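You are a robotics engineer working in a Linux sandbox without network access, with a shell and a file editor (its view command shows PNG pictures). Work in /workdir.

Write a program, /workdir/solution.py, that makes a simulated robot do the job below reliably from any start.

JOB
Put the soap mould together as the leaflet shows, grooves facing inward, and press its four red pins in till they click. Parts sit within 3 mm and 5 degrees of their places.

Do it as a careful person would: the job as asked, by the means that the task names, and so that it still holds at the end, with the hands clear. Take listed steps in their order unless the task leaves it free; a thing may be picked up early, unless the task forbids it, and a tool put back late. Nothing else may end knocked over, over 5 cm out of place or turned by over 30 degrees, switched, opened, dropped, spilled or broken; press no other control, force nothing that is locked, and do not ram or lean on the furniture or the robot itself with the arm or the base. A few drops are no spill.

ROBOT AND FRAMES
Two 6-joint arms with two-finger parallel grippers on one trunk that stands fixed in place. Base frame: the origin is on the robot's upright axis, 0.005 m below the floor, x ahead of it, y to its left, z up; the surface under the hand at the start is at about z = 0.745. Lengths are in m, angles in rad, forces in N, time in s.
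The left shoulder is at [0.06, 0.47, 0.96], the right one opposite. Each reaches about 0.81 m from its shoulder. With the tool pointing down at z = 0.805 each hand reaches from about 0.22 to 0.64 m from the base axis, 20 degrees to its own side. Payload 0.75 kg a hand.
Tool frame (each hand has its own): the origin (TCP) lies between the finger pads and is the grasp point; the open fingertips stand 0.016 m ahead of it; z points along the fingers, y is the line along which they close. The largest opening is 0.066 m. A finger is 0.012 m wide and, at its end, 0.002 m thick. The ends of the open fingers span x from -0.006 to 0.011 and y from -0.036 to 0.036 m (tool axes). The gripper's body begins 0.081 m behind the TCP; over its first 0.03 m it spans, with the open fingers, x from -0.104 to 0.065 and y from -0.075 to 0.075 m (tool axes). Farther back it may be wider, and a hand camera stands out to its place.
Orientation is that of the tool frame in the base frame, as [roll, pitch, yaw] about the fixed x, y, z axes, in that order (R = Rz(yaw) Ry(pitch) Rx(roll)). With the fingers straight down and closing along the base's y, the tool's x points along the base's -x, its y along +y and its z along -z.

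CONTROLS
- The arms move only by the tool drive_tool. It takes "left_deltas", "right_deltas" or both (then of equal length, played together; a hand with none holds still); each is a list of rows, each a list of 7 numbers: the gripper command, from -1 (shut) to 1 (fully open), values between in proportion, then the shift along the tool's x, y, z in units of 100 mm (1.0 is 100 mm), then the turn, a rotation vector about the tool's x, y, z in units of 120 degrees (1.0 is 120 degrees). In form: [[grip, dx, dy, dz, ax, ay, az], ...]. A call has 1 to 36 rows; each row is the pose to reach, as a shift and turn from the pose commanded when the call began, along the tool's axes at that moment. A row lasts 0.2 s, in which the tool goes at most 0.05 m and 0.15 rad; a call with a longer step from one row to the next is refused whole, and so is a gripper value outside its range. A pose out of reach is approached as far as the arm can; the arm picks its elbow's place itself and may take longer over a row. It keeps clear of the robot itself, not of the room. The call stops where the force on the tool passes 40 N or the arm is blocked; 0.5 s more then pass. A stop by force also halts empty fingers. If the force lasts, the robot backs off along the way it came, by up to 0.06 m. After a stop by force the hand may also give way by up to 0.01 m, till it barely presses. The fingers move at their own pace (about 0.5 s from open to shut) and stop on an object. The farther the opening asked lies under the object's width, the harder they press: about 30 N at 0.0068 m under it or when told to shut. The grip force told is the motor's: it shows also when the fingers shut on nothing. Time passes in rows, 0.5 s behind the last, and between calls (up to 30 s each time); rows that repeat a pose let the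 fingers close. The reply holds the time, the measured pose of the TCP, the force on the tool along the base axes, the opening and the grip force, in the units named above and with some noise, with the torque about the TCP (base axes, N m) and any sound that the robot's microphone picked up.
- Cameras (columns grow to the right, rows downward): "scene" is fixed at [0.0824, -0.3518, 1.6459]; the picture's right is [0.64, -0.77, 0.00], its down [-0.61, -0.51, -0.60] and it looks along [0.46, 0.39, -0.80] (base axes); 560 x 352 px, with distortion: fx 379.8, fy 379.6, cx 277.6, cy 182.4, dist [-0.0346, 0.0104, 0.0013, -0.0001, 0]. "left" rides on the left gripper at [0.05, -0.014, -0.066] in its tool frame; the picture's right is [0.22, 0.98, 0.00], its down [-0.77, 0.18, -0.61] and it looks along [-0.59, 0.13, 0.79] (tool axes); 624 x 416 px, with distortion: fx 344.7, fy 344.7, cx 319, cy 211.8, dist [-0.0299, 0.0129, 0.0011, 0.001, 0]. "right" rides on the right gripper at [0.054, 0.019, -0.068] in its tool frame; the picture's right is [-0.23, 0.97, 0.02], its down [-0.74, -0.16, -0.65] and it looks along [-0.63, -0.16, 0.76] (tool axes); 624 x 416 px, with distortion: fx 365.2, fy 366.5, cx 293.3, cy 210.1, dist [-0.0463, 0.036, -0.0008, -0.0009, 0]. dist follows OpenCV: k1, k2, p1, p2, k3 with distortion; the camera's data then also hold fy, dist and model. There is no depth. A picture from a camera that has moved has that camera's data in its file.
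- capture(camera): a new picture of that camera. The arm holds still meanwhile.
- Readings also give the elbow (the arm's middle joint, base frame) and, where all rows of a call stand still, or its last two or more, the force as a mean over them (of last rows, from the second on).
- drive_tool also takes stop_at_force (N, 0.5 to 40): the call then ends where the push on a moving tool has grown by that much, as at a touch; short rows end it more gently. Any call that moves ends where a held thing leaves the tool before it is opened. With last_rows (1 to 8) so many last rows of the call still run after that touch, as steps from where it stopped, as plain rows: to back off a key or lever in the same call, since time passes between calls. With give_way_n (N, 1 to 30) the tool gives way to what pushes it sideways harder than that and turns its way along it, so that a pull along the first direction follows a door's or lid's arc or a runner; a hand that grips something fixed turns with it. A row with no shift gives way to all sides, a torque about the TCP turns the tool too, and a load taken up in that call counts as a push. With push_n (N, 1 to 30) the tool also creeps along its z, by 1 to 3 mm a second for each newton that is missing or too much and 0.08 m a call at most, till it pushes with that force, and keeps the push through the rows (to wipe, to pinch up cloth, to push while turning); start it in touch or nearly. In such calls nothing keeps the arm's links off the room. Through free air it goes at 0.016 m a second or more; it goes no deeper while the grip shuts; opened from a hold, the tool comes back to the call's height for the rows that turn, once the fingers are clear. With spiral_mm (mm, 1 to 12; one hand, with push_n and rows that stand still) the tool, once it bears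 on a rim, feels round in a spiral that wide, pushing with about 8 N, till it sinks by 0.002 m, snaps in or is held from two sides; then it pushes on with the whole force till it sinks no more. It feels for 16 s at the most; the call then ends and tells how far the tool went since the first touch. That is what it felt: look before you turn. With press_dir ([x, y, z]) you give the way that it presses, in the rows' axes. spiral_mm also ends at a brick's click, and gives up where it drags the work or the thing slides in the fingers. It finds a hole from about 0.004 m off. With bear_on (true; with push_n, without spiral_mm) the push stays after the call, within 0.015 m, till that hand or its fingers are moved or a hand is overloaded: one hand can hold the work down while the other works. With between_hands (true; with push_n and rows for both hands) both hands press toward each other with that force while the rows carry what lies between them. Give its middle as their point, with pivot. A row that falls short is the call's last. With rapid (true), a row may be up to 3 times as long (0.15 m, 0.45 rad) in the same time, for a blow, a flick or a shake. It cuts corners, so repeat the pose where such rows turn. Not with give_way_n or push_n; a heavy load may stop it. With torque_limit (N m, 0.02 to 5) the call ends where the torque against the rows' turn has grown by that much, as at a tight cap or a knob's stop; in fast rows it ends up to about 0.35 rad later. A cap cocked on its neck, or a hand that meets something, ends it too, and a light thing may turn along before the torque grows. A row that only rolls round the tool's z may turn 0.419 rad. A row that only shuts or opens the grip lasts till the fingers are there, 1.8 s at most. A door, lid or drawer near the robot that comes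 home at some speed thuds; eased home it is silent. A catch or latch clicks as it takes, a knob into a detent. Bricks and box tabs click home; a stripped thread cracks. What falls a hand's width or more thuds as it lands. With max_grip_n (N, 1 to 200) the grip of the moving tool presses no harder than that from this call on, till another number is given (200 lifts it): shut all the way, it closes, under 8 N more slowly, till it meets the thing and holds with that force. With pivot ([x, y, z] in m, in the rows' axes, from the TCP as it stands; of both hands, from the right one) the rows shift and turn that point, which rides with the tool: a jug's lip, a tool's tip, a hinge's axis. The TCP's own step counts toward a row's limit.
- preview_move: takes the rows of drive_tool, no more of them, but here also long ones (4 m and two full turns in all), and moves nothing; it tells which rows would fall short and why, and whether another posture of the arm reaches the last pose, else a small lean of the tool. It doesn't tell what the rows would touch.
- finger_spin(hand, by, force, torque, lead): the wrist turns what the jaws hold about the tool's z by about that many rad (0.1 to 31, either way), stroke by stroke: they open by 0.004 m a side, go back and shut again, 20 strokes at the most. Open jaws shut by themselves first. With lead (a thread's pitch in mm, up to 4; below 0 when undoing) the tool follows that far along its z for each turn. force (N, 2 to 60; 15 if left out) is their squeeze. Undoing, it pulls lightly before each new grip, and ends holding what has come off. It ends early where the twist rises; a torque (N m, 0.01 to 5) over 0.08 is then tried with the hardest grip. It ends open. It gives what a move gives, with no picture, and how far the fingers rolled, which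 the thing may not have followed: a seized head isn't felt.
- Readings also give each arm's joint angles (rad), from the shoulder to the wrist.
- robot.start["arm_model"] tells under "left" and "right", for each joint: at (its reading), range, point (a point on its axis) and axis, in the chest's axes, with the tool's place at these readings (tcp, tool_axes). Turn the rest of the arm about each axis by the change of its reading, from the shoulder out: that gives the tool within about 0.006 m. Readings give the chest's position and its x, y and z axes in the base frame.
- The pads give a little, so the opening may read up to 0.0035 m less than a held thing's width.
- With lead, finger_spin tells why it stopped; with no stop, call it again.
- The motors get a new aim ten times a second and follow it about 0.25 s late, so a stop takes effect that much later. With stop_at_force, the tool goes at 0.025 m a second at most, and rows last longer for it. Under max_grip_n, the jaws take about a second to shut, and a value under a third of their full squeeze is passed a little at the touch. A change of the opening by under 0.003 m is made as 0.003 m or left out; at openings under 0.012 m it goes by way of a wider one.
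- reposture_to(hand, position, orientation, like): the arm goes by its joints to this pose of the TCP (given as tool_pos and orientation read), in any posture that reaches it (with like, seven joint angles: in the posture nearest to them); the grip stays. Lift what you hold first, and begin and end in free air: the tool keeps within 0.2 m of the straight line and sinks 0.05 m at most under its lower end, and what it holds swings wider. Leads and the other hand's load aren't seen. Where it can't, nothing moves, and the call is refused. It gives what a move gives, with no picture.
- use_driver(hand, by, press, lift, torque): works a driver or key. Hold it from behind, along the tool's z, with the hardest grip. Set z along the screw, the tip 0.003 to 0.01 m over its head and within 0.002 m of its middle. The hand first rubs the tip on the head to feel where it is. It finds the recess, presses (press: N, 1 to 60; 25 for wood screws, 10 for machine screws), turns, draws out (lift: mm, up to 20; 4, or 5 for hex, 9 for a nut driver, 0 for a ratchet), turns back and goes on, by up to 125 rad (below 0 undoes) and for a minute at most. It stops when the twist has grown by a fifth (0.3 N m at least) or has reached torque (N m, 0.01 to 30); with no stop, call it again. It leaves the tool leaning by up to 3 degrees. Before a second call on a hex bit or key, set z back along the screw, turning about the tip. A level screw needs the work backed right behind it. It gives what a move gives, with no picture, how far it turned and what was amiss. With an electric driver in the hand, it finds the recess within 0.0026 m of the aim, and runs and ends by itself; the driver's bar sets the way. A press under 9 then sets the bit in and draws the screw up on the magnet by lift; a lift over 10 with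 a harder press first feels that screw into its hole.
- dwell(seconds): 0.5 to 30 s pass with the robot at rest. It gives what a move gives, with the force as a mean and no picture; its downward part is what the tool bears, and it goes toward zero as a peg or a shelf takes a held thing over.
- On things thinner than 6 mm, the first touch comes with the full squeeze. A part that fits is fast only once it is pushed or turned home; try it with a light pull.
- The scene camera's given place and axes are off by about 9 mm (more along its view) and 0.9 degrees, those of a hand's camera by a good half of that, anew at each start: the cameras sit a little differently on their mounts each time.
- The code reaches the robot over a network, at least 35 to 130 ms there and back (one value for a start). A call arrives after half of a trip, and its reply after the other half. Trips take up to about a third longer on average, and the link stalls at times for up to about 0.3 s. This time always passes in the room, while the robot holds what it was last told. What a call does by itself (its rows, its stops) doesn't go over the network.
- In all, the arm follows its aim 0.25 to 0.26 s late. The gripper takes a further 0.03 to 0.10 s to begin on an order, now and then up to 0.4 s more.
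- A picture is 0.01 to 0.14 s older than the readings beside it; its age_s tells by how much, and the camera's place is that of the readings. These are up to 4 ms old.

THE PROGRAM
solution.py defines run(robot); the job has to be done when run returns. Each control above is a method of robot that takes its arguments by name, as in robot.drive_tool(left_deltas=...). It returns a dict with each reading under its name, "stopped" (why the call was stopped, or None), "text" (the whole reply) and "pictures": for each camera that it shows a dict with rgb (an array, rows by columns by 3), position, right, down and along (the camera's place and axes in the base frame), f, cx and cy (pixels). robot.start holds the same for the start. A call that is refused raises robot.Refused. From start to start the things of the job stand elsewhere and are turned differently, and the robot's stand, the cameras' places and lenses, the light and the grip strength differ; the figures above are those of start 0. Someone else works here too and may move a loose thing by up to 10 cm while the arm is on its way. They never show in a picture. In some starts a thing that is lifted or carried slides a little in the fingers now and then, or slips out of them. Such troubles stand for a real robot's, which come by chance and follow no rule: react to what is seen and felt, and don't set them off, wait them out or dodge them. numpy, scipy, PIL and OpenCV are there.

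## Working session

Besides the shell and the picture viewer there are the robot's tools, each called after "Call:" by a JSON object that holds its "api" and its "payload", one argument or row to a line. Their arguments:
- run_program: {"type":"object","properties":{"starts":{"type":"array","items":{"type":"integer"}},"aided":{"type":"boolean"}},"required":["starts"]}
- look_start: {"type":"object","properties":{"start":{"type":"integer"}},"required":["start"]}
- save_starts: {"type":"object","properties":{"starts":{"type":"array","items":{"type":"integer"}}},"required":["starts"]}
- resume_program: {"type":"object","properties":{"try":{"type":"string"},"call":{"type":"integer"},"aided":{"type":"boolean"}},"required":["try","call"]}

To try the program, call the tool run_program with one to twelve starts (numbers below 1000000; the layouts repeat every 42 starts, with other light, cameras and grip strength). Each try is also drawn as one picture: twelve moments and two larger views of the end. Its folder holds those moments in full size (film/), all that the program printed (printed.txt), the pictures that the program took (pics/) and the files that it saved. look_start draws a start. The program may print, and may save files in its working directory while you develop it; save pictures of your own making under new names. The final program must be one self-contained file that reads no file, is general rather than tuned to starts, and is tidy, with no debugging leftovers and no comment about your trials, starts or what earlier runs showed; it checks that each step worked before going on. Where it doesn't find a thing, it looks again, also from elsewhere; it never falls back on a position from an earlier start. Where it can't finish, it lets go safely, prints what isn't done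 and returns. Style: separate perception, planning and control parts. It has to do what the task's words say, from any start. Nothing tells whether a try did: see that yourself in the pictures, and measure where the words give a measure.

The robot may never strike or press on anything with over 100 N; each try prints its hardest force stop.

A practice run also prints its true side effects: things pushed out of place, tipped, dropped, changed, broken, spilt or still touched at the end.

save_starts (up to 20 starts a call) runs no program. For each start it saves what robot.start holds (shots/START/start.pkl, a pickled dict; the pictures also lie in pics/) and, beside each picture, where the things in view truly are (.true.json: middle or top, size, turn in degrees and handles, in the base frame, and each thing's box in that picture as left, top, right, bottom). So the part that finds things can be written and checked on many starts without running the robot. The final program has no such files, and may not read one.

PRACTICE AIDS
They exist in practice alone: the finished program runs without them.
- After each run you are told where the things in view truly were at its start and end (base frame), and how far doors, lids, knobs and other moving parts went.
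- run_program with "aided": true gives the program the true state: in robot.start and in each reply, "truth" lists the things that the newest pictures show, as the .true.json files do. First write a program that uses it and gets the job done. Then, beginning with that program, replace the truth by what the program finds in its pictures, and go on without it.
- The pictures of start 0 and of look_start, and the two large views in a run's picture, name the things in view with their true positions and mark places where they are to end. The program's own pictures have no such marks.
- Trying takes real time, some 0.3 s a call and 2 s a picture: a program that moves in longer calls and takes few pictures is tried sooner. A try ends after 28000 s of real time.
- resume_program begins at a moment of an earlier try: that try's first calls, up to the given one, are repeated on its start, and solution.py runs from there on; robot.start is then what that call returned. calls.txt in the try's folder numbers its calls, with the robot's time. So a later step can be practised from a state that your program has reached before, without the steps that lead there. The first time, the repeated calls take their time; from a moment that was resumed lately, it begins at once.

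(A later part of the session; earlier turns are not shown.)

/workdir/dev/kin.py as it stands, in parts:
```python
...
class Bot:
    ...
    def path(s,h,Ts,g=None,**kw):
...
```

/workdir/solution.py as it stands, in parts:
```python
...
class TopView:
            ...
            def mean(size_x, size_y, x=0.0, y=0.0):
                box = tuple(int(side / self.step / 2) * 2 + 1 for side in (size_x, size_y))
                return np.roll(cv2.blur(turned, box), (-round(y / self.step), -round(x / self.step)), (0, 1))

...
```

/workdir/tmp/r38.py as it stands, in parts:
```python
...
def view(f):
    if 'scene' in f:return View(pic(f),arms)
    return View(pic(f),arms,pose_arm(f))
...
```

Call:
{"api": "run_program", "payload": {
  "starts": [312,313,314,315,316,317,318,319,320,321,322,323]
}}

```text
start 312: the program ran to its end; ended at 1703 s after 1320 calls; force stops 0; side effects: none; picture: runs/056_start312/film.png
truly, at the start (base frame, m): long mould wall middle [0.476, 0.254, 0.76], turned 7.0 degrees; short mould wall middle [0.386, 0.383, 0.76], turned -167.0 degrees; long mould wall middle [0.506, 0.44, 0.76], turned -29.0 degrees; short mould wall middle [0.496, 0.298, 0.76], turned -178.0 degrees; long divider middle [0.602, -0.193, 0.766], turned 141.0 degrees; long divider middle [0.584, -0.216, 0.766], turned 141.0 degrees; short divider middle [0.565, -0.239, 0.766], turned 141.0 degrees; short divider middle [0.547, -0.262, 0.766], turned 141.0 degrees; short divider middle [0.529, -0.285, 0.766], turned 141.0 degrees; short divider middle [0.51, -0.308, 0.766], turned 141.0 degrees; locking pin middle [0.355, -0.096, 0.746], turned -54.0 degrees; locking pin middle [0.407, -0.202, 0.746], turned -142.0 degrees; locking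 pin middle [0.348, -0.143, 0.746], turned -102.0 degrees; locking pin middle [0.316, -0.008, 0.746], turned 142.0 degrees; pin block middle [0.354, 0.039, 0.756], turned -83.0 degrees; divider holder middle [0.556, -0.25, 0.748], turned -129.0 degrees
truly, at the end (base frame, m): long mould wall middle [0.441, 0.048, 0.778], turned -81.0 degrees; short mould wall middle [0.506, 0.177, 0.778], turned -171.0 degrees; long mould wall middle [0.608, 0.075, 0.778], turned 99.0 degrees; short mould wall middle [0.543, -0.053, 0.778], turned 9.0 degrees; long divider middle [0.499, 0.058, 0.78], turned -81.0 degrees; long divider middle [0.55, 0.066, 0.78], turned -81.0 degrees; short divider middle [0.514, 0.127, 0.78], turned 9.0 degrees; short divider middle [0.521, 0.084, 0.78], turned 9.0 degrees; short divider middle [0.528, 0.04, 0.78], turned 9.0 degrees; short divider middle [0.535, -0.003, 0.78], turned -171.0 degrees; locking pin middle [0.589, 0.19, 0.782], turned 84.0 degrees; locking pin middle [0.625, -0.04, 0.782], turned -111.0 degrees; locking pin middle [0.422, 0.164, 0.782], turned -131.0 degrees; divider holder middle [0.553, -0.254, 0.748], turned -130.0 degrees
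The mould is put together and its pins are pressed home.

start 313: the program ran to its end; ended at 1483 s after 1088 calls; force stops 0; side effects: none; picture: runs/056_start313/film.png
truly, at the start (base frame, m): long mould wall middle [0.454, 0.204, 0.757], turned -4.0 degrees; short mould wall middle [0.469, 0.245, 0.757], turned 175.0 degrees; long mould wall middle [0.509, 0.3, 0.757], turned -179.0 degrees; short mould wall middle [0.537, 0.391, 0.757], turned -163.0 degrees; long divider middle [0.494, -0.235, 0.763], turned -168.0 degrees; long divider middle [0.5, -0.263, 0.763], turned -168.0 degrees; short divider middle [0.505, -0.291, 0.763], turned -168.0 degrees; short divider middle [0.511, -0.318, 0.763], turned -168.0 degrees; short divider middle [0.517, -0.346, 0.763], turned -168.0 degrees; short divider middle [0.523, -0.374, 0.763], turned 12.0 degrees; locking pin middle [0.259, 0.193, 0.743], turned 169.0 degrees; locking pin middle [0.339, 0.36, 0.743], turned 51.0 degrees; locking pin middle [0.325, 0.163, 0.743], turned 103.0 degrees; locking pin middle [0.332, -0.317, 0.743], turned 167.0 degrees; pin block middle [0.288, -0.034, 0.752], turned -90.0 degrees; mould base middle [0.479, -0.01, 0.747], turned -84.0 degrees
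truly, at the end (base frame, m): long mould wall middle [0.398, -0.019, 0.774], turned -84.0 degrees; short mould wall middle [0.468, 0.102, 0.774], turned -174.0 degrees; long mould wall middle [0.561, -0.002, 0.774], turned 96.0 degrees; short mould wall middle [0.491, -0.122, 0.774], turned 6.0 degrees; long divider middle [0.505, -0.008, 0.776], turned -84.0 degrees; long divider middle [0.455, -0.013, 0.776], turned 96.0 degrees; short divider middle [0.482, -0.031, 0.776], turned -174.0 degrees; short divider middle [0.486, -0.074, 0.776], turned 6.0 degrees; short divider middle [0.477, 0.011, 0.776], turned 6.0 degrees; short divider middle [0.474, 0.053, 0.776], turned 6.0 degrees; locking pin middle [0.549, 0.11, 0.778], turned 125.0 degrees; locking pin middle [0.409, -0.131, 0.778], turned 153.0 degrees; locking pin middle [0.386, 0.094, 0.778], turned 106.0 degrees; locking pin middle [0.571, -0.115, 0.778], turned 160.0 degrees; divider holder middle [0.506, -0.298, 0.745], turned -78.0 degrees
Setback: the left hand met something.
Setback: the long divider cannot be made out in the right hand.
The mould is put together and its pins are pressed home.

start 314: the program ran to its end; ended at 1859 s after 1346 calls; force stops 0; side effects: none; picture: runs/056_start314/film.png
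truly, at the start (base frame, m): long mould wall middle [0.421, 0.307, 0.767], turned 2.0 degrees; short mould wall middle [0.376, 0.4, 0.767], turned -172.0 degrees; long mould wall middle [0.448, 0.348, 0.767], turned 3.0 degrees; short mould wall middle [0.35, 0.486, 0.767], turned 180.0 degrees; long divider middle [0.447, -0.104, 0.774], turned -156.0 degrees; long divider middle [0.459, -0.131, 0.774], turned -156.0 degrees; short divider middle [0.471, -0.158, 0.774], turned -156.0 degrees; short divider middle [0.482, -0.185, 0.774], turned -156.0 degrees; short divider middle [0.494, -0.212, 0.774], turned -156.0 degrees; short divider middle [0.484, -0.249, 0.774], turned -156.0 degrees; locking pin middle [0.321, 0.267, 0.753], turned 63.0 degrees; locking pin middle [0.261, -0.037, 0.753], turned -149.0 degrees; locking pin middle [0.271, -0.101, 0.753], turned -104.0 degrees; locking pin middle [0.234, 0.263, 0.753], turned 54.0 degrees; pin block middle [0.267, 0.098, 0.763], turned -88.0 degrees; mould base middle [0.432, 0.103, 0.757], turned -88.0 degrees
truly, at the end (base frame, m): long mould wall middle [0.349, 0.1, 0.785], turned -88.0 degrees; short mould wall middle [0.429, 0.22, 0.785], turned -178.0 degrees; long mould wall middle [0.517, 0.107, 0.785], turned 92.0 degrees; short mould wall middle [0.437, -0.013, 0.785], turned 2.0 degrees; long divider middle [0.407, 0.103, 0.787], turned -88.0 degrees; long divider middle [0.459, 0.105, 0.787], turned -88.0 degrees; short divider middle [0.434, 0.082, 0.787], turned 2.0 degrees; short divider middle [0.435, 0.038, 0.787], turned -178.0 degrees; short divider middle [0.432, 0.126, 0.787], turned -178.0 degrees; short divider middle [0.431, 0.17, 0.787], turned -178.0 degrees; locking pin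 middle [0.344, 0.217, 0.789], turned 62.0 degrees; locking pin middle [0.352, -0.016, 0.789], turned -152.0 degrees; locking pin middle [0.513, 0.223, 0.79], turned -122.0 degrees; divider holder middle [0.477, -0.174, 0.756], turned -66.0 degrees; pin block middle [0.267, 0.098, 0.763], turned -88.0 degrees; mould base middle [0.432, 0.104, 0.757], turned -88.0 degrees
Setback: the long wall slipped out of the left hand.
Setback: the right hand finds no place to look from.
Setback: the right hand met something.
Setback: the right hand met something.
Setback: the right hand met something.
The mould is put together and its pins are pressed home.

start 315: the program ran to its end; ended at 1376 s after 1062 calls; force stops 0; side effects: none; picture: runs/056_start315/film.png
truly, at the start (base frame, m): long mould wall middle [0.536, 0.286, 0.766], turned -9.0 degrees; short mould wall middle [0.575, 0.21, 0.766], turned 161.0 degrees; long mould wall middle [0.486, 0.108, 0.766], turned 175.0 degrees; short mould wall middle [0.492, 0.164, 0.766], turned 168.0 degrees; long divider middle [0.474, -0.275, 0.772], turned -178.0 degrees; long divider middle [0.475, -0.303, 0.772], turned -178.0 degrees; short divider middle [0.476, -0.331, 0.772], turned -178.0 degrees; short divider middle [0.477, -0.359, 0.772], turned -178.0 degrees; short divider middle [0.478, -0.387, 0.772], turned -178.0 degrees; short divider middle [0.478, -0.415, 0.772], turned -178.0 degrees; locking pin middle [0.313, -0.169, 0.753], turned -73.0 degrees; locking pin middle [0.365, -0.397, 0.753], turned -143.0 degrees; locking pin middle [0.391, 0.06, 0.753], turned -6.0 degrees; locking pin middle [0.317, -0.262, 0.753], turned 173.0 degrees; pin block middle [0.336, -0.051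, 0.762], turned -95.0 degrees; divider holder middle [0.476, -0.345, 0.755], turned -88.0 degrees
truly, at the end (base frame, m): long mould wall middle [0.425, -0.06, 0.783], turned -96.0 degrees; short mould wall middle [0.516, 0.042, 0.783], turned 174.0 degrees; long mould wall middle [0.585, -0.076, 0.783], turned 84.0 degrees; short mould wall middle [0.495, -0.179, 0.783], turned -6.0 degrees; long divider middle [0.481, -0.066, 0.785], turned 85.0 degrees; long divider middle [0.53, -0.07, 0.785], turned 85.0 degrees; short divider middle [0.512, -0.005, 0.785], turned -6.0 degrees; short divider middle [0.5, -0.131, 0.785], turned 174.0 degrees; short divider middle [0.504, -0.089, 0.785], turned -6.0 degrees; short divider middle [0.507, -0.047, 0.785], turned -6.0 degrees; locking pin middle [0.414, -0.171, 0.787], turned 179.0 degrees; locking pin middle [0.574, -0.187, 0.787], turned 149.0 degrees; locking pin middle [0.596, 0.034, 0.787], turned -50.0 degrees; locking pin middle [0.436, 0.05, 0.787], turned -167.0 degrees; divider holder middle [0.498, -0.339, 0.755], turned -89.0 degrees
The mould is put together and its pins are pressed home.

start 316: the program ran to its end; ended at 1631 s after 1245 calls; force stops 0; side effects: none; picture: runs/056_start316/film.png
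truly, at the start (base frame, m): long mould wall middle [0.393, 0.092, 0.755], turned -12.0 degrees; short mould wall middle [0.555, 0.145, 0.755], turned 4.0 degrees; long mould wall middle [0.464, 0.252, 0.755], turned -28.0 degrees; short mould wall middle [0.625, 0.309, 0.755], turned 135.0 degrees; long divider middle [0.413, -0.304, 0.761], turned 161.0 degrees; long divider middle [0.404, -0.33, 0.761], turned 161.0 degrees; short divider middle [0.395, -0.357, 0.761], turned 161.0 degrees; short divider middle [0.386, -0.383, 0.761], turned 161.0 degrees; short divider middle [0.377, -0.409, 0.761], turned 161.0 degrees; short divider middle [0.368, -0.436, 0.761], turned 161.0 degrees; locking pin middle [0.244, -0.208, 0.742], turned -165.0 degrees; locking pin middle [0.295, 0.067, 0.742], turned -82.0 degrees; locking pin middle [0.356, 0.167, 0.742], turned 88.0 degrees; locking pin middle [0.218, -0.092, 0.742], turned -95.0 degrees; pin block middle [0.268, -0.047, 0.751], turned -102.0 degrees; divider holder middle [0.391, -0.37, 0.744], turned -109.0 degrees
truly, at the end (base frame, m): long mould wall middle [0.345, -0.069, 0.772], turned -104.0 degrees; short mould wall middle [0.397, -0.196, 0.772], turned -14.0 degrees; long mould wall middle [0.5, -0.107, 0.772], turned 76.0 degrees; short mould wall middle [0.448, 0.019, 0.772], turned 166.0 degrees; long divider middle [0.399, -0.082, 0.774], turned 76.0 degrees; long divider middle [0.447, -0.094, 0.774], turned 76.0 degrees; short divider middle [0.418, -0.108, 0.774], turned 166.0 degrees; short divider middle [0.427, -0.068, 0.774], turned -14.0 degrees; short divider middle [0.438, -0.027, 0.774], turned -14.0 degrees; short divider middle [0.409, -0.149, 0.774], turned -14.0 degrees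; locking pin middle [0.37, 0.038, 0.776], turned 152.0 degrees; locking pin middle [0.525, 0.001, 0.776], turned 155.0 degrees; locking pin middle [0.319, -0.177, 0.776], turned 126.0 degrees; locking pin middle [0.474, -0.214, 0.776], turned 130.0 degrees; divider holder middle [0.389, -0.373, 0.744], turned -109.0 degrees; pin block middle [0.29, -0.076, 0.751], turned -101.0 degrees
Setback: the pictures of the base disagree.
The mould is put together and its pins are pressed home.

start 317: the program ran to its end; ended at 1722 s after 1363 calls; force stops 0; side effects: none; picture: runs/056_start317/film.png
truly, at the start (base frame, m): long mould wall middle [0.514, 0.106, 0.761], turned -11.0 degrees; short mould wall middle [0.441, 0.205, 0.761], turned 172.0 degrees; long mould wall middle [0.553, 0.251, 0.761], turned 165.0 degrees; short mould wall middle [0.64, 0.344, 0.761], turned 0.0 degrees; long divider middle [0.436, -0.336, 0.768], turned 147.0 degrees; long divider middle [0.42, -0.361, 0.768], turned 147.0 degrees; short divider middle [0.404, -0.385, 0.768], turned 147.0 degrees; short divider middle [0.388, -0.41, 0.768], turned 147.0 degrees; short divider middle [0.372, -0.434, 0.768], turned 147.0 degrees; short divider middle [0.356, -0.458, 0.768], turned 147.0 degrees; locking pin middle [0.261, -0.306, 0.748], turned 161.0 degrees; locking pin middle [0.318, 0.017, 0.747], turned 158.0 degrees; locking pin middle [0.345, 0.146, 0.747], turned 168.0 degrees; locking pin middle [0.221, -0.218, 0.747], turned -119.0 degrees; pin block middle [0.287, -0.06, 0.757], turned -96.0 degrees; mould base middle [0.484, -0.107, 0.751], turned -110.0 degrees
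truly, at the end (base frame, m): long mould wall middle [0.405, -0.078, 0.779], turned -110.0 degrees; short mould wall middle [0.525, 0.002, 0.779], turned 160.0 degrees; long mould wall middle [0.563, -0.136, 0.779], turned 70.0 degrees; short mould wall middle [0.444, -0.216, 0.779], turned -20.0 degrees; long divider middle [0.461, -0.098, 0.781], turned 70.0 degrees; long divider middle [0.509, -0.116, 0.781], turned 70.0 degrees; short divider middle [0.462, -0.169, 0.781], turned 160.0 degrees; short divider middle [0.477, -0.128, 0.781], turned 160.0 degrees; short divider middle [0.508, -0.045, 0.781], turned -20.0 degrees; short divider middle [0.493, -0.087, 0.781], turned -20.0 degrees; locking pin middle [0.522, -0.245, 0.784], turned -179.0 degrees; locking pin middle [0.365, -0.187, 0.784], turned 107.0 degrees; locking pin middle [0.446, 0.031, 0.784], turned 75.0 degrees; locking pin middle [0.603, -0.028, 0.783], turned -122.0 degrees; divider holder middle [0.395, -0.399, 0.75], turned -124.0 degrees; pin block middle [0.289, -0.095, 0.757], turned -86.0 degrees
Setback: the long wall has slid too far in the fingers.
Setback: the long wall has slid too far in the fingers.
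Setback: the long wall does not sit in its place.
The mould is put together and its pins are pressed home.

start 318: the program ran to its end; ended at 1761 s after 1197 calls; force stops 0; side effects: none; picture: runs/056_start318/film.png
truly, at the start (base frame, m): long mould wall middle [0.621, 0.226, 0.762], turned -4.0 degrees; short mould wall middle [0.707, 0.342, 0.762], turned -16.0 degrees; long mould wall middle [0.622, 0.438, 0.762], turned 156.0 degrees; short mould wall middle [0.548, 0.314, 0.762], turned 170.0 degrees; long divider middle [0.555, -0.208, 0.768], turned 135.0 degrees; long divider middle [0.534, -0.229, 0.768], turned 135.0 degrees; short divider middle [0.513, -0.25, 0.768], turned 135.0 degrees; short divider middle [0.492, -0.27, 0.768], turned 135.0 degrees; short divider middle [0.472, -0.291, 0.768], turned 135.0 degrees; short divider middle [0.451, -0.312, 0.768], turned -45.0 degrees; locking pin middle [0.37, 0.195, 0.747], turned 51.0 degrees; locking pin middle [0.387, -0.002, 0.748], turned 178.0 degrees; locking pin middle [0.329, -0.085, 0.747], turned -110.0 degrees; locking pin middle [0.382, -0.115, 0.747], turned 170.0 degrees; pin block middle [0.369, 0.056, 0.757], turned -99.0 degrees; mould base middle [0.533, 0.056, 0.751], turned -95.0 degrees
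truly, at the end (base frame, m): long mould wall middle [0.449, 0.063, 0.779], turned -95.0 degrees; short mould wall middle [0.523, -0.061, 0.779], turned -5.0 degrees; long mould wall middle [0.618, 0.048, 0.779], turned 85.0 degrees; short mould wall middle [0.544, 0.172, 0.779], turned 175.0 degrees; long divider middle [0.56, 0.053, 0.782], turned -95.0 degrees; long divider middle [0.508, 0.058, 0.782], turned -95.0 degrees; short divider middle [0.532, 0.034, 0.782], turned 175.0 degrees; short divider middle [0.536, 0.077, 0.782], turned -5.0 degrees; short divider middle [0.529, -0.01, 0.782], turned -5.0 degrees; short divider middle [0.54, 0.122, 0.782], turned -5.0 degrees; locking pin middle [0.459, 0.179, 0.784], turned 101.0 degrees; locking pin middle [0.627, 0.165, 0.784], turned 59.0 degrees; locking pin middle [0.439, -0.054, 0.784], turned 178.0 degrees; locking pin middle [0.607, -0.068, 0.784], turned -100.0 degrees; divider holder middle [0.501, -0.262, 0.75], turned -135.0 degrees; pin block middle [0.349, 0.063, 0.757], turned -98.0 degrees
Setback: the right hand met something.
The mould is put together and its pins are pressed home.

start 319: the program ran to its end; ended at 1541 s after 1100 calls; force stops 0; side effects: none; picture: runs/056_start319/film.png
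truly, at the start (base frame, m): long mould wall middle [0.561, 0.087, 0.756], turned -8.0 degrees; short mould wall middle [0.598, 0.201, 0.756], turned -6.0 degrees; long mould wall middle [0.5, 0.149, 0.756], turned -2.0 degrees; short mould wall middle [0.655, 0.328, 0.756], turned -42.0 degrees; long divider middle [0.554, -0.313, 0.762], turned 157.0 degrees; long divider middle [0.543, -0.339, 0.762], turned -23.0 degrees; short divider middle [0.532, -0.365, 0.762], turned 157.0 degrees; short divider middle [0.521, -0.391, 0.762], turned 157.0 degrees; short divider middle [0.51, -0.417, 0.762], turned 157.0 degrees; short divider middle [0.498, -0.443, 0.762], turned 157.0 degrees; locking pin middle [0.372, -0.277, 0.743], turned -86.0 degrees; locking pin middle [0.371, 0.076, 0.743], turned -177.0 degrees; locking pin middle [0.342, -0.004, 0.743], turned 153.0 degrees; locking pin middle [0.334, -0.388, 0.743], turned 90.0 degrees; pin block middle [0.346, -0.125, 0.752], turned -107.0 degrees; mould base middle [0.511, -0.109, 0.746], turned -101.0 degrees
truly, at the end (base frame, m): long mould wall middle [0.432, -0.094, 0.773], turned -101.0 degrees; short mould wall middle [0.532, 0.002, 0.773], turned 170.0 degrees; long mould wall middle [0.592, -0.123, 0.773], turned 80.0 degrees; short mould wall middle [0.491, -0.22, 0.773], turned -10.0 degrees; long divider middle [0.537, -0.113, 0.776], turned -101.0 degrees; long divider middle [0.488, -0.104, 0.776], turned -101.0 degrees; short divider middle [0.524, -0.046, 0.776], turned 170.0 degrees; short divider middle [0.5, -0.172, 0.776], turned 170.0 degrees; short divider middle [0.508, -0.13, 0.776], turned -10.0 degrees; short divider middle [0.516, -0.088, 0.776], turned -10.0 degrees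; locking pin middle [0.571, -0.234, 0.778], turned -112.0 degrees; locking pin middle [0.612, -0.013, 0.778], turned -127.0 degrees; locking pin middle [0.452, 0.016, 0.778], turned 89.0 degrees; locking pin middle [0.411, -0.205, 0.778], turned 134.0 degrees; divider holder middle [0.526, -0.38, 0.745], turned -113.0 degrees; pin block middle [0.343, -0.126, 0.752], turned -105.0 degrees
The mould is put together and its pins are pressed home.

start 320: the program ran to its end; ended at 1808 s after 1319 calls; force stops 0; side effects: none; picture: runs/056_start320/film.png
truly, at the start (base frame, m): long mould wall middle [0.507, 0.186, 0.752], turned -1.0 degrees; short mould wall middle [0.604, 0.281, 0.752], turned -3.0 degrees; long mould wall middle [0.532, 0.236, 0.752], turned -1.0 degrees; short mould wall middle [0.585, 0.419, 0.752], turned -63.0 degrees; long divider middle [0.541, -0.252, 0.758], turned -169.0 degrees; long divider middle [0.547, -0.281, 0.758], turned -169.0 degrees; short divider middle [0.553, -0.31, 0.758], turned -169.0 degrees; short divider middle [0.558, -0.339, 0.758], turned -169.0 degrees; short divider middle [0.564, -0.368, 0.758], turned -169.0 degrees; short divider middle [0.57, -0.397, 0.758], turned -169.0 degrees; locking pin middle [0.352, 0.092, 0.738], turned 179.0 degrees; locking pin middle [0.408, -0.184, 0.738], turned -43.0 degrees; locking pin middle [0.359, -0.307, 0.738], turned 142.0 degrees; locking pin middle [0.374, -0.232, 0.738], turned -74.0 degrees; pin block middle [0.379, 0.005, 0.748], turned -93.0 degrees; mould base middle [0.544, -0.004, 0.741], turned -93.0 degrees
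truly, at the end (base frame, m): long mould wall middle [0.459, 0.002, 0.77], turned -93.0 degrees; short mould wall middle [0.538, -0.121, 0.77], turned -3.0 degrees; long mould wall middle [0.629, -0.008, 0.77], turned 87.0 degrees; short mould wall middle [0.551, 0.114, 0.77], turned 177.0 degrees; long divider middle [0.571, -0.005, 0.772], turned -93.0 degrees; long divider middle [0.519, -0.002, 0.772], turned -93.0 degrees; short divider middle [0.548, 0.063, 0.772], turned 177.0 degrees; short divider middle [0.541, -0.07, 0.772], turned 177.0 degrees; short divider middle [0.546, 0.018, 0.772], turned 177.0 degrees; short divider middle [0.543, -0.025, 0.772], turned 176.0 degrees; locking pin middle [0.635, 0.109, 0.774], turned 104.0 degrees; locking pin middle [0.622, -0.125, 0.774], turned -142.0 degrees; locking pin middle [0.466, 0.118, 0.774], turned -136.0 degrees; locking pin middle [0.452, -0.116, 0.774], turned -115.0 degrees; divider holder middle [0.557, -0.329, 0.74], turned -78.0 degrees
Setback: the long wall does not sit in its place.
Setback: the long wall does not sit in its place.
Setback: the long divider does not sit in its place.
The mould is put together and its pins are pressed home.

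start 321: the program ran to its end; ended at 1560 s after 1147 calls; force stops 0; side effects: none; picture: runs/056_start321/film.png
truly, at the start (base frame, m): long mould wall middle [0.437, 0.107, 0.759], turned 170.0 degrees; short mould wall middle [0.5, 0.206, 0.759], turned -8.0 degrees; long mould wall middle [0.609, 0.27, 0.759], turned 174.0 degrees; short mould wall middle [0.419, 0.168, 0.759], turned -24.0 degrees; long divider middle [0.47, -0.332, 0.765], turned -173.0 degrees; long divider middle [0.473, -0.36, 0.765], turned -173.0 degrees; short divider middle [0.476, -0.388, 0.765], turned -173.0 degrees; short divider middle [0.48, -0.416, 0.765], turned -173.0 degrees; short divider middle [0.483, -0.444, 0.765], turned -173.0 degrees; short divider middle [0.486, -0.471, 0.765], turned -173.0 degrees; locking pin middle [0.281, -0.328, 0.745], turned -135.0 degrees; locking pin middle [0.601, 0.097, 0.745], turned 166.0 degrees; locking pin middle [0.285, -0.236, 0.745], turned 147.0 degrees; locking pin middle [0.262, -0.15, 0.746], turned -64.0 degrees; pin block middle [0.295, -0.067, 0.755], turned -96.0 degrees; mould base middle [0.459, -0.085, 0.749], turned -96.0 degrees
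truly, at the end (base frame, m): long mould wall middle [0.379, -0.076, 0.776], turned -96.0 degrees; short mould wall middle [0.448, -0.195, 0.776], turned -6.0 degrees; long mould wall middle [0.54, -0.093, 0.776], turned 84.0 degrees; short mould wall middle [0.471, 0.027, 0.776], turned 174.0 degrees; long divider middle [0.435, -0.081, 0.778], turned -96.0 degrees; long divider middle [0.485, -0.087, 0.778], turned -96.0 degrees; short divider middle [0.458, -0.105, 0.778], turned -6.0 degrees; short divider middle [0.467, -0.021, 0.778], turned -6.0 degrees; short divider middle [0.453, -0.147, 0.778], turned -6.0 degrees; short divider middle [0.463, -0.063, 0.778], turned -6.0 degrees; locking pin middle [0.367, -0.187, 0.78], turned -99.0 degrees; locking pin middle [0.551, 0.018, 0.78], turned 104.0 degrees; locking pin middle [0.528, -0.204, 0.78], turned 149.0 degrees; locking pin middle [0.39, 0.035, 0.78], turned -171.0 degrees; divider holder middle [0.478, -0.402, 0.748], turned -83.0 degrees
Setback: the long wall slipped out of the left hand.
Setback: the long divider does not sit in its place.
The mould is put together and its pins are pressed home.

start 322: the program ran to its end; ended at 1516 s after 1056 calls; force stops 0; side effects: none; picture: runs/056_start322/film.png
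truly, at the start (base frame, m): long mould wall middle [0.53, 0.185, 0.753], turned -4.0 degrees; short mould wall middle [0.484, 0.291, 0.753], turned -8.0 degrees; long mould wall middle [0.475, 0.229, 0.753], turned -6.0 degrees; short mould wall middle [0.537, 0.385, 0.753], turned 174.0 degrees; long divider middle [0.481, -0.219, 0.759], turned -161.0 degrees; long divider middle [0.49, -0.245, 0.759], turned -161.0 degrees; short divider middle [0.5, -0.272, 0.759], turned -161.0 degrees; short divider middle [0.509, -0.298, 0.759], turned -161.0 degrees; short divider middle [0.518, -0.324, 0.759], turned -161.0 degrees; short divider middle [0.528, -0.351, 0.759], turned -161.0 degrees; locking pin middle [0.251, -0.134, 0.739], turned -75.0 degrees; locking pin middle [0.338, -0.247, 0.739], turned 176.0 degrees; locking pin middle [0.309, 0.158, 0.739], turned -113.0 degrees; locking pin middle [0.233, -0.201, 0.739], turned -71.0 degrees; pin block middle [0.274, -0.005, 0.748], turned -96.0 degrees; mould base middle [0.438, -0.021, 0.743], turned -96.0 degrees
truly, at the end (base frame, m): long mould wall middle [0.358, -0.013, 0.77], turned -96.0 degrees; short mould wall middle [0.427, -0.132, 0.77], turned -6.0 degrees; long mould wall middle [0.518, -0.029, 0.77], turned 84.0 degrees; short mould wall middle [0.449, 0.089, 0.77], turned 175.0 degrees; long divider middle [0.414, -0.018, 0.772], turned 84.0 degrees; long divider middle [0.463, -0.023, 0.772], turned 84.0 degrees; short divider middle [0.445, 0.042, 0.772], turned 175.0 degrees; short divider middle [0.436, -0.042, 0.772], turned -5.0 degrees; short divider middle [0.432, -0.084, 0.772], turned 175.0 degrees; short divider middle [0.441, 0.0, 0.772], turned -5.0 degrees; locking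 pin middle [0.507, -0.14, 0.774], turned 148.0 degrees; locking pin middle [0.369, 0.097, 0.774], turned -150.0 degrees; locking pin middle [0.529, 0.081, 0.774], turned 179.0 degrees; locking pin middle [0.347, -0.124, 0.774], turned 140.0 degrees; divider holder middle [0.504, -0.285, 0.742], turned -71.0 degrees
The mould is put together and its pins are pressed home.

start 323: the program ran to its end; ended at 1463 s after 1099 calls; force stops 0; side effects: none; picture: runs/056_start323/film.png
truly, at the start (base frame, m): long mould wall middle [0.534, 0.119, 0.766], turned -12.0 degrees; short mould wall middle [0.492, 0.273, 0.766], turned 173.0 degrees; long mould wall middle [0.473, 0.198, 0.766], turned -1.0 degrees; short mould wall middle [0.522, 0.412, 0.766], turned 123.0 degrees; long divider middle [0.408, -0.252, 0.773], turned -174.0 degrees; long divider middle [0.411, -0.281, 0.773], turned -174.0 degrees; short divider middle [0.414, -0.31, 0.773], turned -174.0 degrees; short divider middle [0.417, -0.339, 0.773], turned -174.0 degrees; short divider middle [0.42, -0.368, 0.773], turned -174.0 degrees; short divider middle [0.424, -0.397, 0.773], turned -174.0 degrees; locking pin middle [0.243, -0.296, 0.752], turned -73.0 degrees; locking pin middle [0.255, 0.039, 0.752], turned -173.0 degrees; locking pin middle [0.245, -0.14, 0.752], turned -104.0 degrees; locking pin middle [0.24, -0.086, 0.752], turned -136.0 degrees; divider holder middle [0.416, -0.324, 0.755], turned -84.0 degrees; pin block middle [0.284, -0.026, 0.762], turned -99.0 degrees
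truly, at the end (base frame, m): long mould wall middle [0.364, -0.039, 0.784], turned -99.0 degrees; short mould wall middle [0.466, 0.062, 0.784], turned 171.0 degrees; long mould wall middle [0.53, -0.066, 0.784], turned 81.0 degrees; short mould wall middle [0.428, -0.168, 0.784], turned -9.0 degrees; long divider middle [0.422, -0.049, 0.786], turned -99.0 degrees; long divider middle [0.473, -0.057, 0.786], turned 81.0 degrees; short divider middle [0.437, -0.118, 0.786], turned 171.0 degrees; short divider middle [0.451, -0.031, 0.786], turned -9.0 degrees; short divider middle [0.459, 0.012, 0.786], turned -9.0 degrees; short divider middle [0.444, -0.075, 0.786], turned 171.0 degrees; locking pin middle [0.511, -0.181, 0.788], turned -176.0 degrees; locking pin middle [0.548, 0.048, 0.788], turned 83.0 degrees; locking pin middle [0.345, -0.154, 0.788], turned 116.0 degrees; locking pin middle [0.383, 0.075, 0.788], turned 177.0 degrees; divider holder middle [0.416, -0.326, 0.755], turned -84.0 degrees
The mould is put together and its pins are pressed home.
```

```bash
cd /workdir && cat > tmp/meas.py <<'EOF'
import numpy as np
from scipy.optimize import least_squares
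# order: long, short, long, short wall, 2 long dividers, 4 short dividers, pins  (x y z yaw)
D={312:"441 48 778 -81;506 177 778 -171;608 75 778 99;543 -53 778 9;499 58 780 -81;550 66 780 -81;514 127 780 9;521 84 780 9;528 40 780 9;535 -3 780 -171;589 190 782 0;625 -40 782 0;422 164 782 0",
313:"398 -19 774 -84;468 102 774 -174;561 -2 774 96;491 -122 774 6;505 -8 776 -84;455 -13 776 96;482 -31 776 -174;486 -74 776 6;477 11 776 6;474 53 776 6;549 110 778 0;409 -131 778 0;386 94 778 0;571 -115 778 0",
314:"349 100 785 -88;429 220 785 -178;517 107 785 92;437 -13 785 2;407 103 787 -88;459 105 787 -88;434 82 787 2;435 38 787 -178;432 126 787 -178;431 170 787 -178;344 217 789 0;352 -16 789 0;513 223 790 0",
315:"425 -60 783 -96;516 42 783 174;585 -76 783 84;495 -179 783 -6;481 -66 785 85;530 -70 785 85;512 -5 785 -6;500 -131 785 174;504 -89 785 -6;507 -47 785 -6;414 -171 787 0;574 -187 787 0;596 34 787 0;436 50 787 0",
316:"345 -69 772 -104;397 -196 772 -14;500 -107 772 76;448 19 772 166;399 -82 774 76;447 -94 774 76;418 -108 774 166;427 -68 774 -14;438 -27 774 -14;409 -149 774 -14;370 38 776 0;525 1 776 0;319 -177 776 0;474 -214 776 0",
317:"405 -78 779 -110;525 2 779 160;563 -136 779 70;444 -216 779 -20;461 -98 781 70;509 -116 781 70;462 -169 781 160;477 -128 781 160;508 -45 781 -20;493 -87 781 -20;522 -245 784 0;365 -187 784 0;446 31 784 0;603 -28 783 0",
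318:"449 63 779 -95;523 -61 779 -5;618 48 779 85;544 172 779 175;560 53 782 -95;508 58 782 -95;532 34 782 175;536 77 782 -5;529 -10 782 -5;540 122 782 -5;459 179 784 0;627 165 784 0;439 -54 784 0;607 -68 784 0",
319:"432 -94 773 -101;532 2 773 170;592 -123 773 80;491 -220 773 -10;537 -113 776 -101;488 -104 776 -101;524 -46 776 170;500 -172 776 170;508 -130 776 -10;516 -88 776 -10;571 -234 778 0;612 -13 778 0;452 16 778 0;411 -205 778 0",
320:"459 2 770 -93;538 -121 770 -3;629 -8 770 87;551 114 770 177;571 -5 772 -93;519 -2 772 -93;548 63 772 177;541 -70 772 177;546 18 772 177;543 -25 772 176;635 109 774 0;622 -125 774 0;466 118 774 0;452 -116 774 0",
321:"379 -76 776 -96;448 -195 776 -6;540 -93 776 84;471 27 776 174;435 -81 778 -96;485 -87 778 -96;458 -105 778 -6;467 -21 778 -6;453 -147 778 -6;463 -63 778 -6;367 -187 780 0;551 18 780 0;528 -204 780 0;390 35 780 0",
322:"358 -13 770 -96;427 -132 770 -6;518 -29 770 84;449 89 770 175;414 -18 772 84;463 -23 772 84;445 42 772 175;436 -42 772 -5;432 -84 772 175;441 0 772 -5;507 -140 774 0;369 97 774 0;529 81 774 0;347 -124 774 0",
323:"364 -39 784 -99;466 62 784 171;530 -66 784 81;428 -168 784 -9;422 -49 786 -99;473 -57 786 81;437 -118 786 171;451 -31 786 -9;459 12 786 -9;444 -75 786 171;511 -181 788 0;548 48 788 0;345 -154 788 0;383 75 788 0"}
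LW,SW=[82.3j,-82.3j],[114,-114];S=[LW,SW,LW,SW]+[[25.4j,-25.4j]]*2+[[-64.5,-21.5,21.5,64.5]]*4+[[a+b for a in LW for b in SW]]*4
for s,t in D.items():
    A=np.array([r.split() for r in t.split(';')],float);P=A[:,0]+1j*A[:,1];y0=np.angle(P[np.argmin(A[[0,2],0])*2]-P[:4].mean())+np.pi/2
    def res(v):
        L=(P-v[0]-1j*v[1])*np.exp(-1j*v[2]);return np.array([min(l-v[3]*np.array(c),key=abs) for l,c in zip(L,S)])
    v=least_squares(lambda v:res(v).view(float),[P[:4].mean().real,P[:4].mean().imag,y0,1]).x
    inward=all((np.exp(1j*np.radians(A[k,3]+90))*np.conj(P[:4].mean()-P[k])).real>0 for k in range(4))
    print(s,'worst mm %.1f'%abs(res(v)).max(),'deg %.1f'%abs((A[:10,3]-np.degrees(v[2])+45)%90-45).max(),'grooves inward',inward,'dz',sorted(set((A[:10,2]-A[0,2]).tolist())),'pins',(A[10:,2]-A[0,2]).tolist())
EOF
python tmp/meas.py; python - <<'EOF'
import glob,os,cv2,numpy as np
def pics(d):return sorted((int(os.path.basename(f).split('_')[0]),f) for f in glob.glob(f'runs/{d}/pics/*.png'))
ims=[]
for c,f in pics('056_start312')[-4:]+pics('056_start314')[-4:]:
    im=cv2.resize(cv2.imread(f),(420,280),interpolation=cv2.INTER_AREA);cv2.putText(im,f[14:17],(4,20),0,.6,(0,255,255),2);ims.append(im)
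cv2.imwrite('tmp/a.png',np.vstack([np.hstack(ims[i:i+4]) for i in range(0,len(ims),4)]))
EOF
cmp solution.py runs/056_start312/solution.py && echo "solution.py is the tested file"; grep -nE "open\(|pickle|harness|truth|DBG|start [0-9]|trial" solution.py; grep -n "print(" solution.py
```

```text
312 worst mm 0.9 deg 0.1 grooves inward True dz [0.0, 2.0] pins [4.0, 4.0, 4.0]
313 worst mm 1.0 deg 0.3 grooves inward True dz [0.0, 2.0] pins [4.0, 4.0, 4.0, 4.0]
314 worst mm 0.8 deg 0.0 grooves inward True dz [0.0, 2.0] pins [4.0, 4.0, 5.0]
315 worst mm 0.8 deg 0.6 grooves inward True dz [0.0, 2.0] pins [4.0, 4.0, 4.0, 4.0]
316 worst mm 1.0 deg 0.6 grooves inward True dz [0.0, 2.0] pins [4.0, 4.0, 4.0, 4.0]
317 worst mm 1.0 deg 0.4 grooves inward True dz [0.0, 2.0] pins [5.0, 5.0, 5.0, 4.0]
318 worst mm 1.1 deg 0.1 grooves inward True dz [0.0, 3.0] pins [5.0, 5.0, 5.0, 5.0]
319 worst mm 0.9 deg 0.6 grooves inward True dz [0.0, 3.0] pins [5.0, 5.0, 5.0, 5.0]
320 worst mm 1.0 deg 0.8 grooves inward True dz [0.0, 2.0] pins [4.0, 4.0, 4.0, 4.0]
321 worst mm 1.2 deg 0.0 grooves inward True dz [0.0, 2.0] pins [4.0, 4.0, 4.0, 4.0]
322 worst mm 0.8 deg 0.7 grooves inward True dz [0.0, 2.0] pins [4.0, 4.0, 4.0, 4.0]
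323 worst mm 1.1 deg 0.3 grooves inward True dz [0.0, 2.0] pins [4.0, 4.0, 4.0, 4.0]
solution.py is the tested file
3243:                print(f"Setback: {setback}.")
3268:                print(f"Not done: {undone.count(kind)} of the {kind}s are not in place.")
3270:            print("The mould is put together and its pins are pressed home.")
```

View /workdir/tmp/a.png

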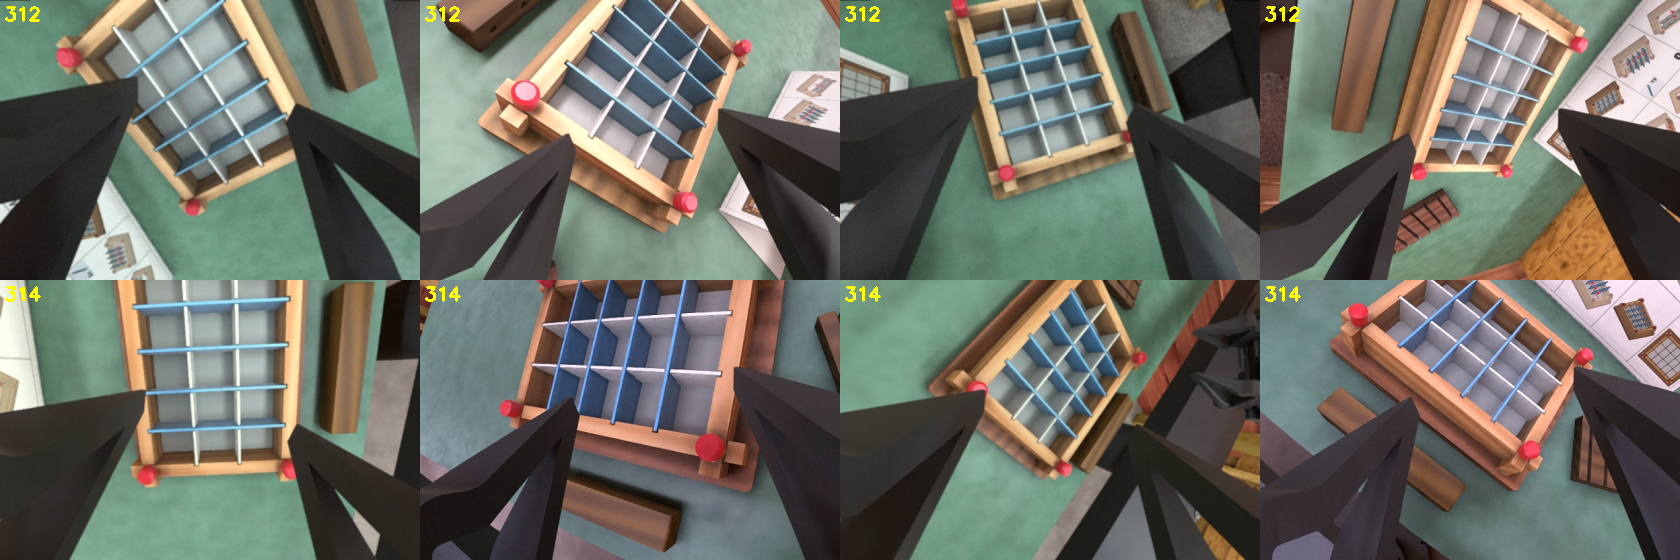

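```bash
cd /workdir && cmp solution.py tmp/solution_056.py && echo identical && python3 -m py_compile solution.py && echo compiles && wc -l solution.py && grep -nE "open\(|pickle|np\.load|imread|imwrite|truth|\.save\(" solution.py | head
```

```text
identical
compiles
3274 solution.py
```

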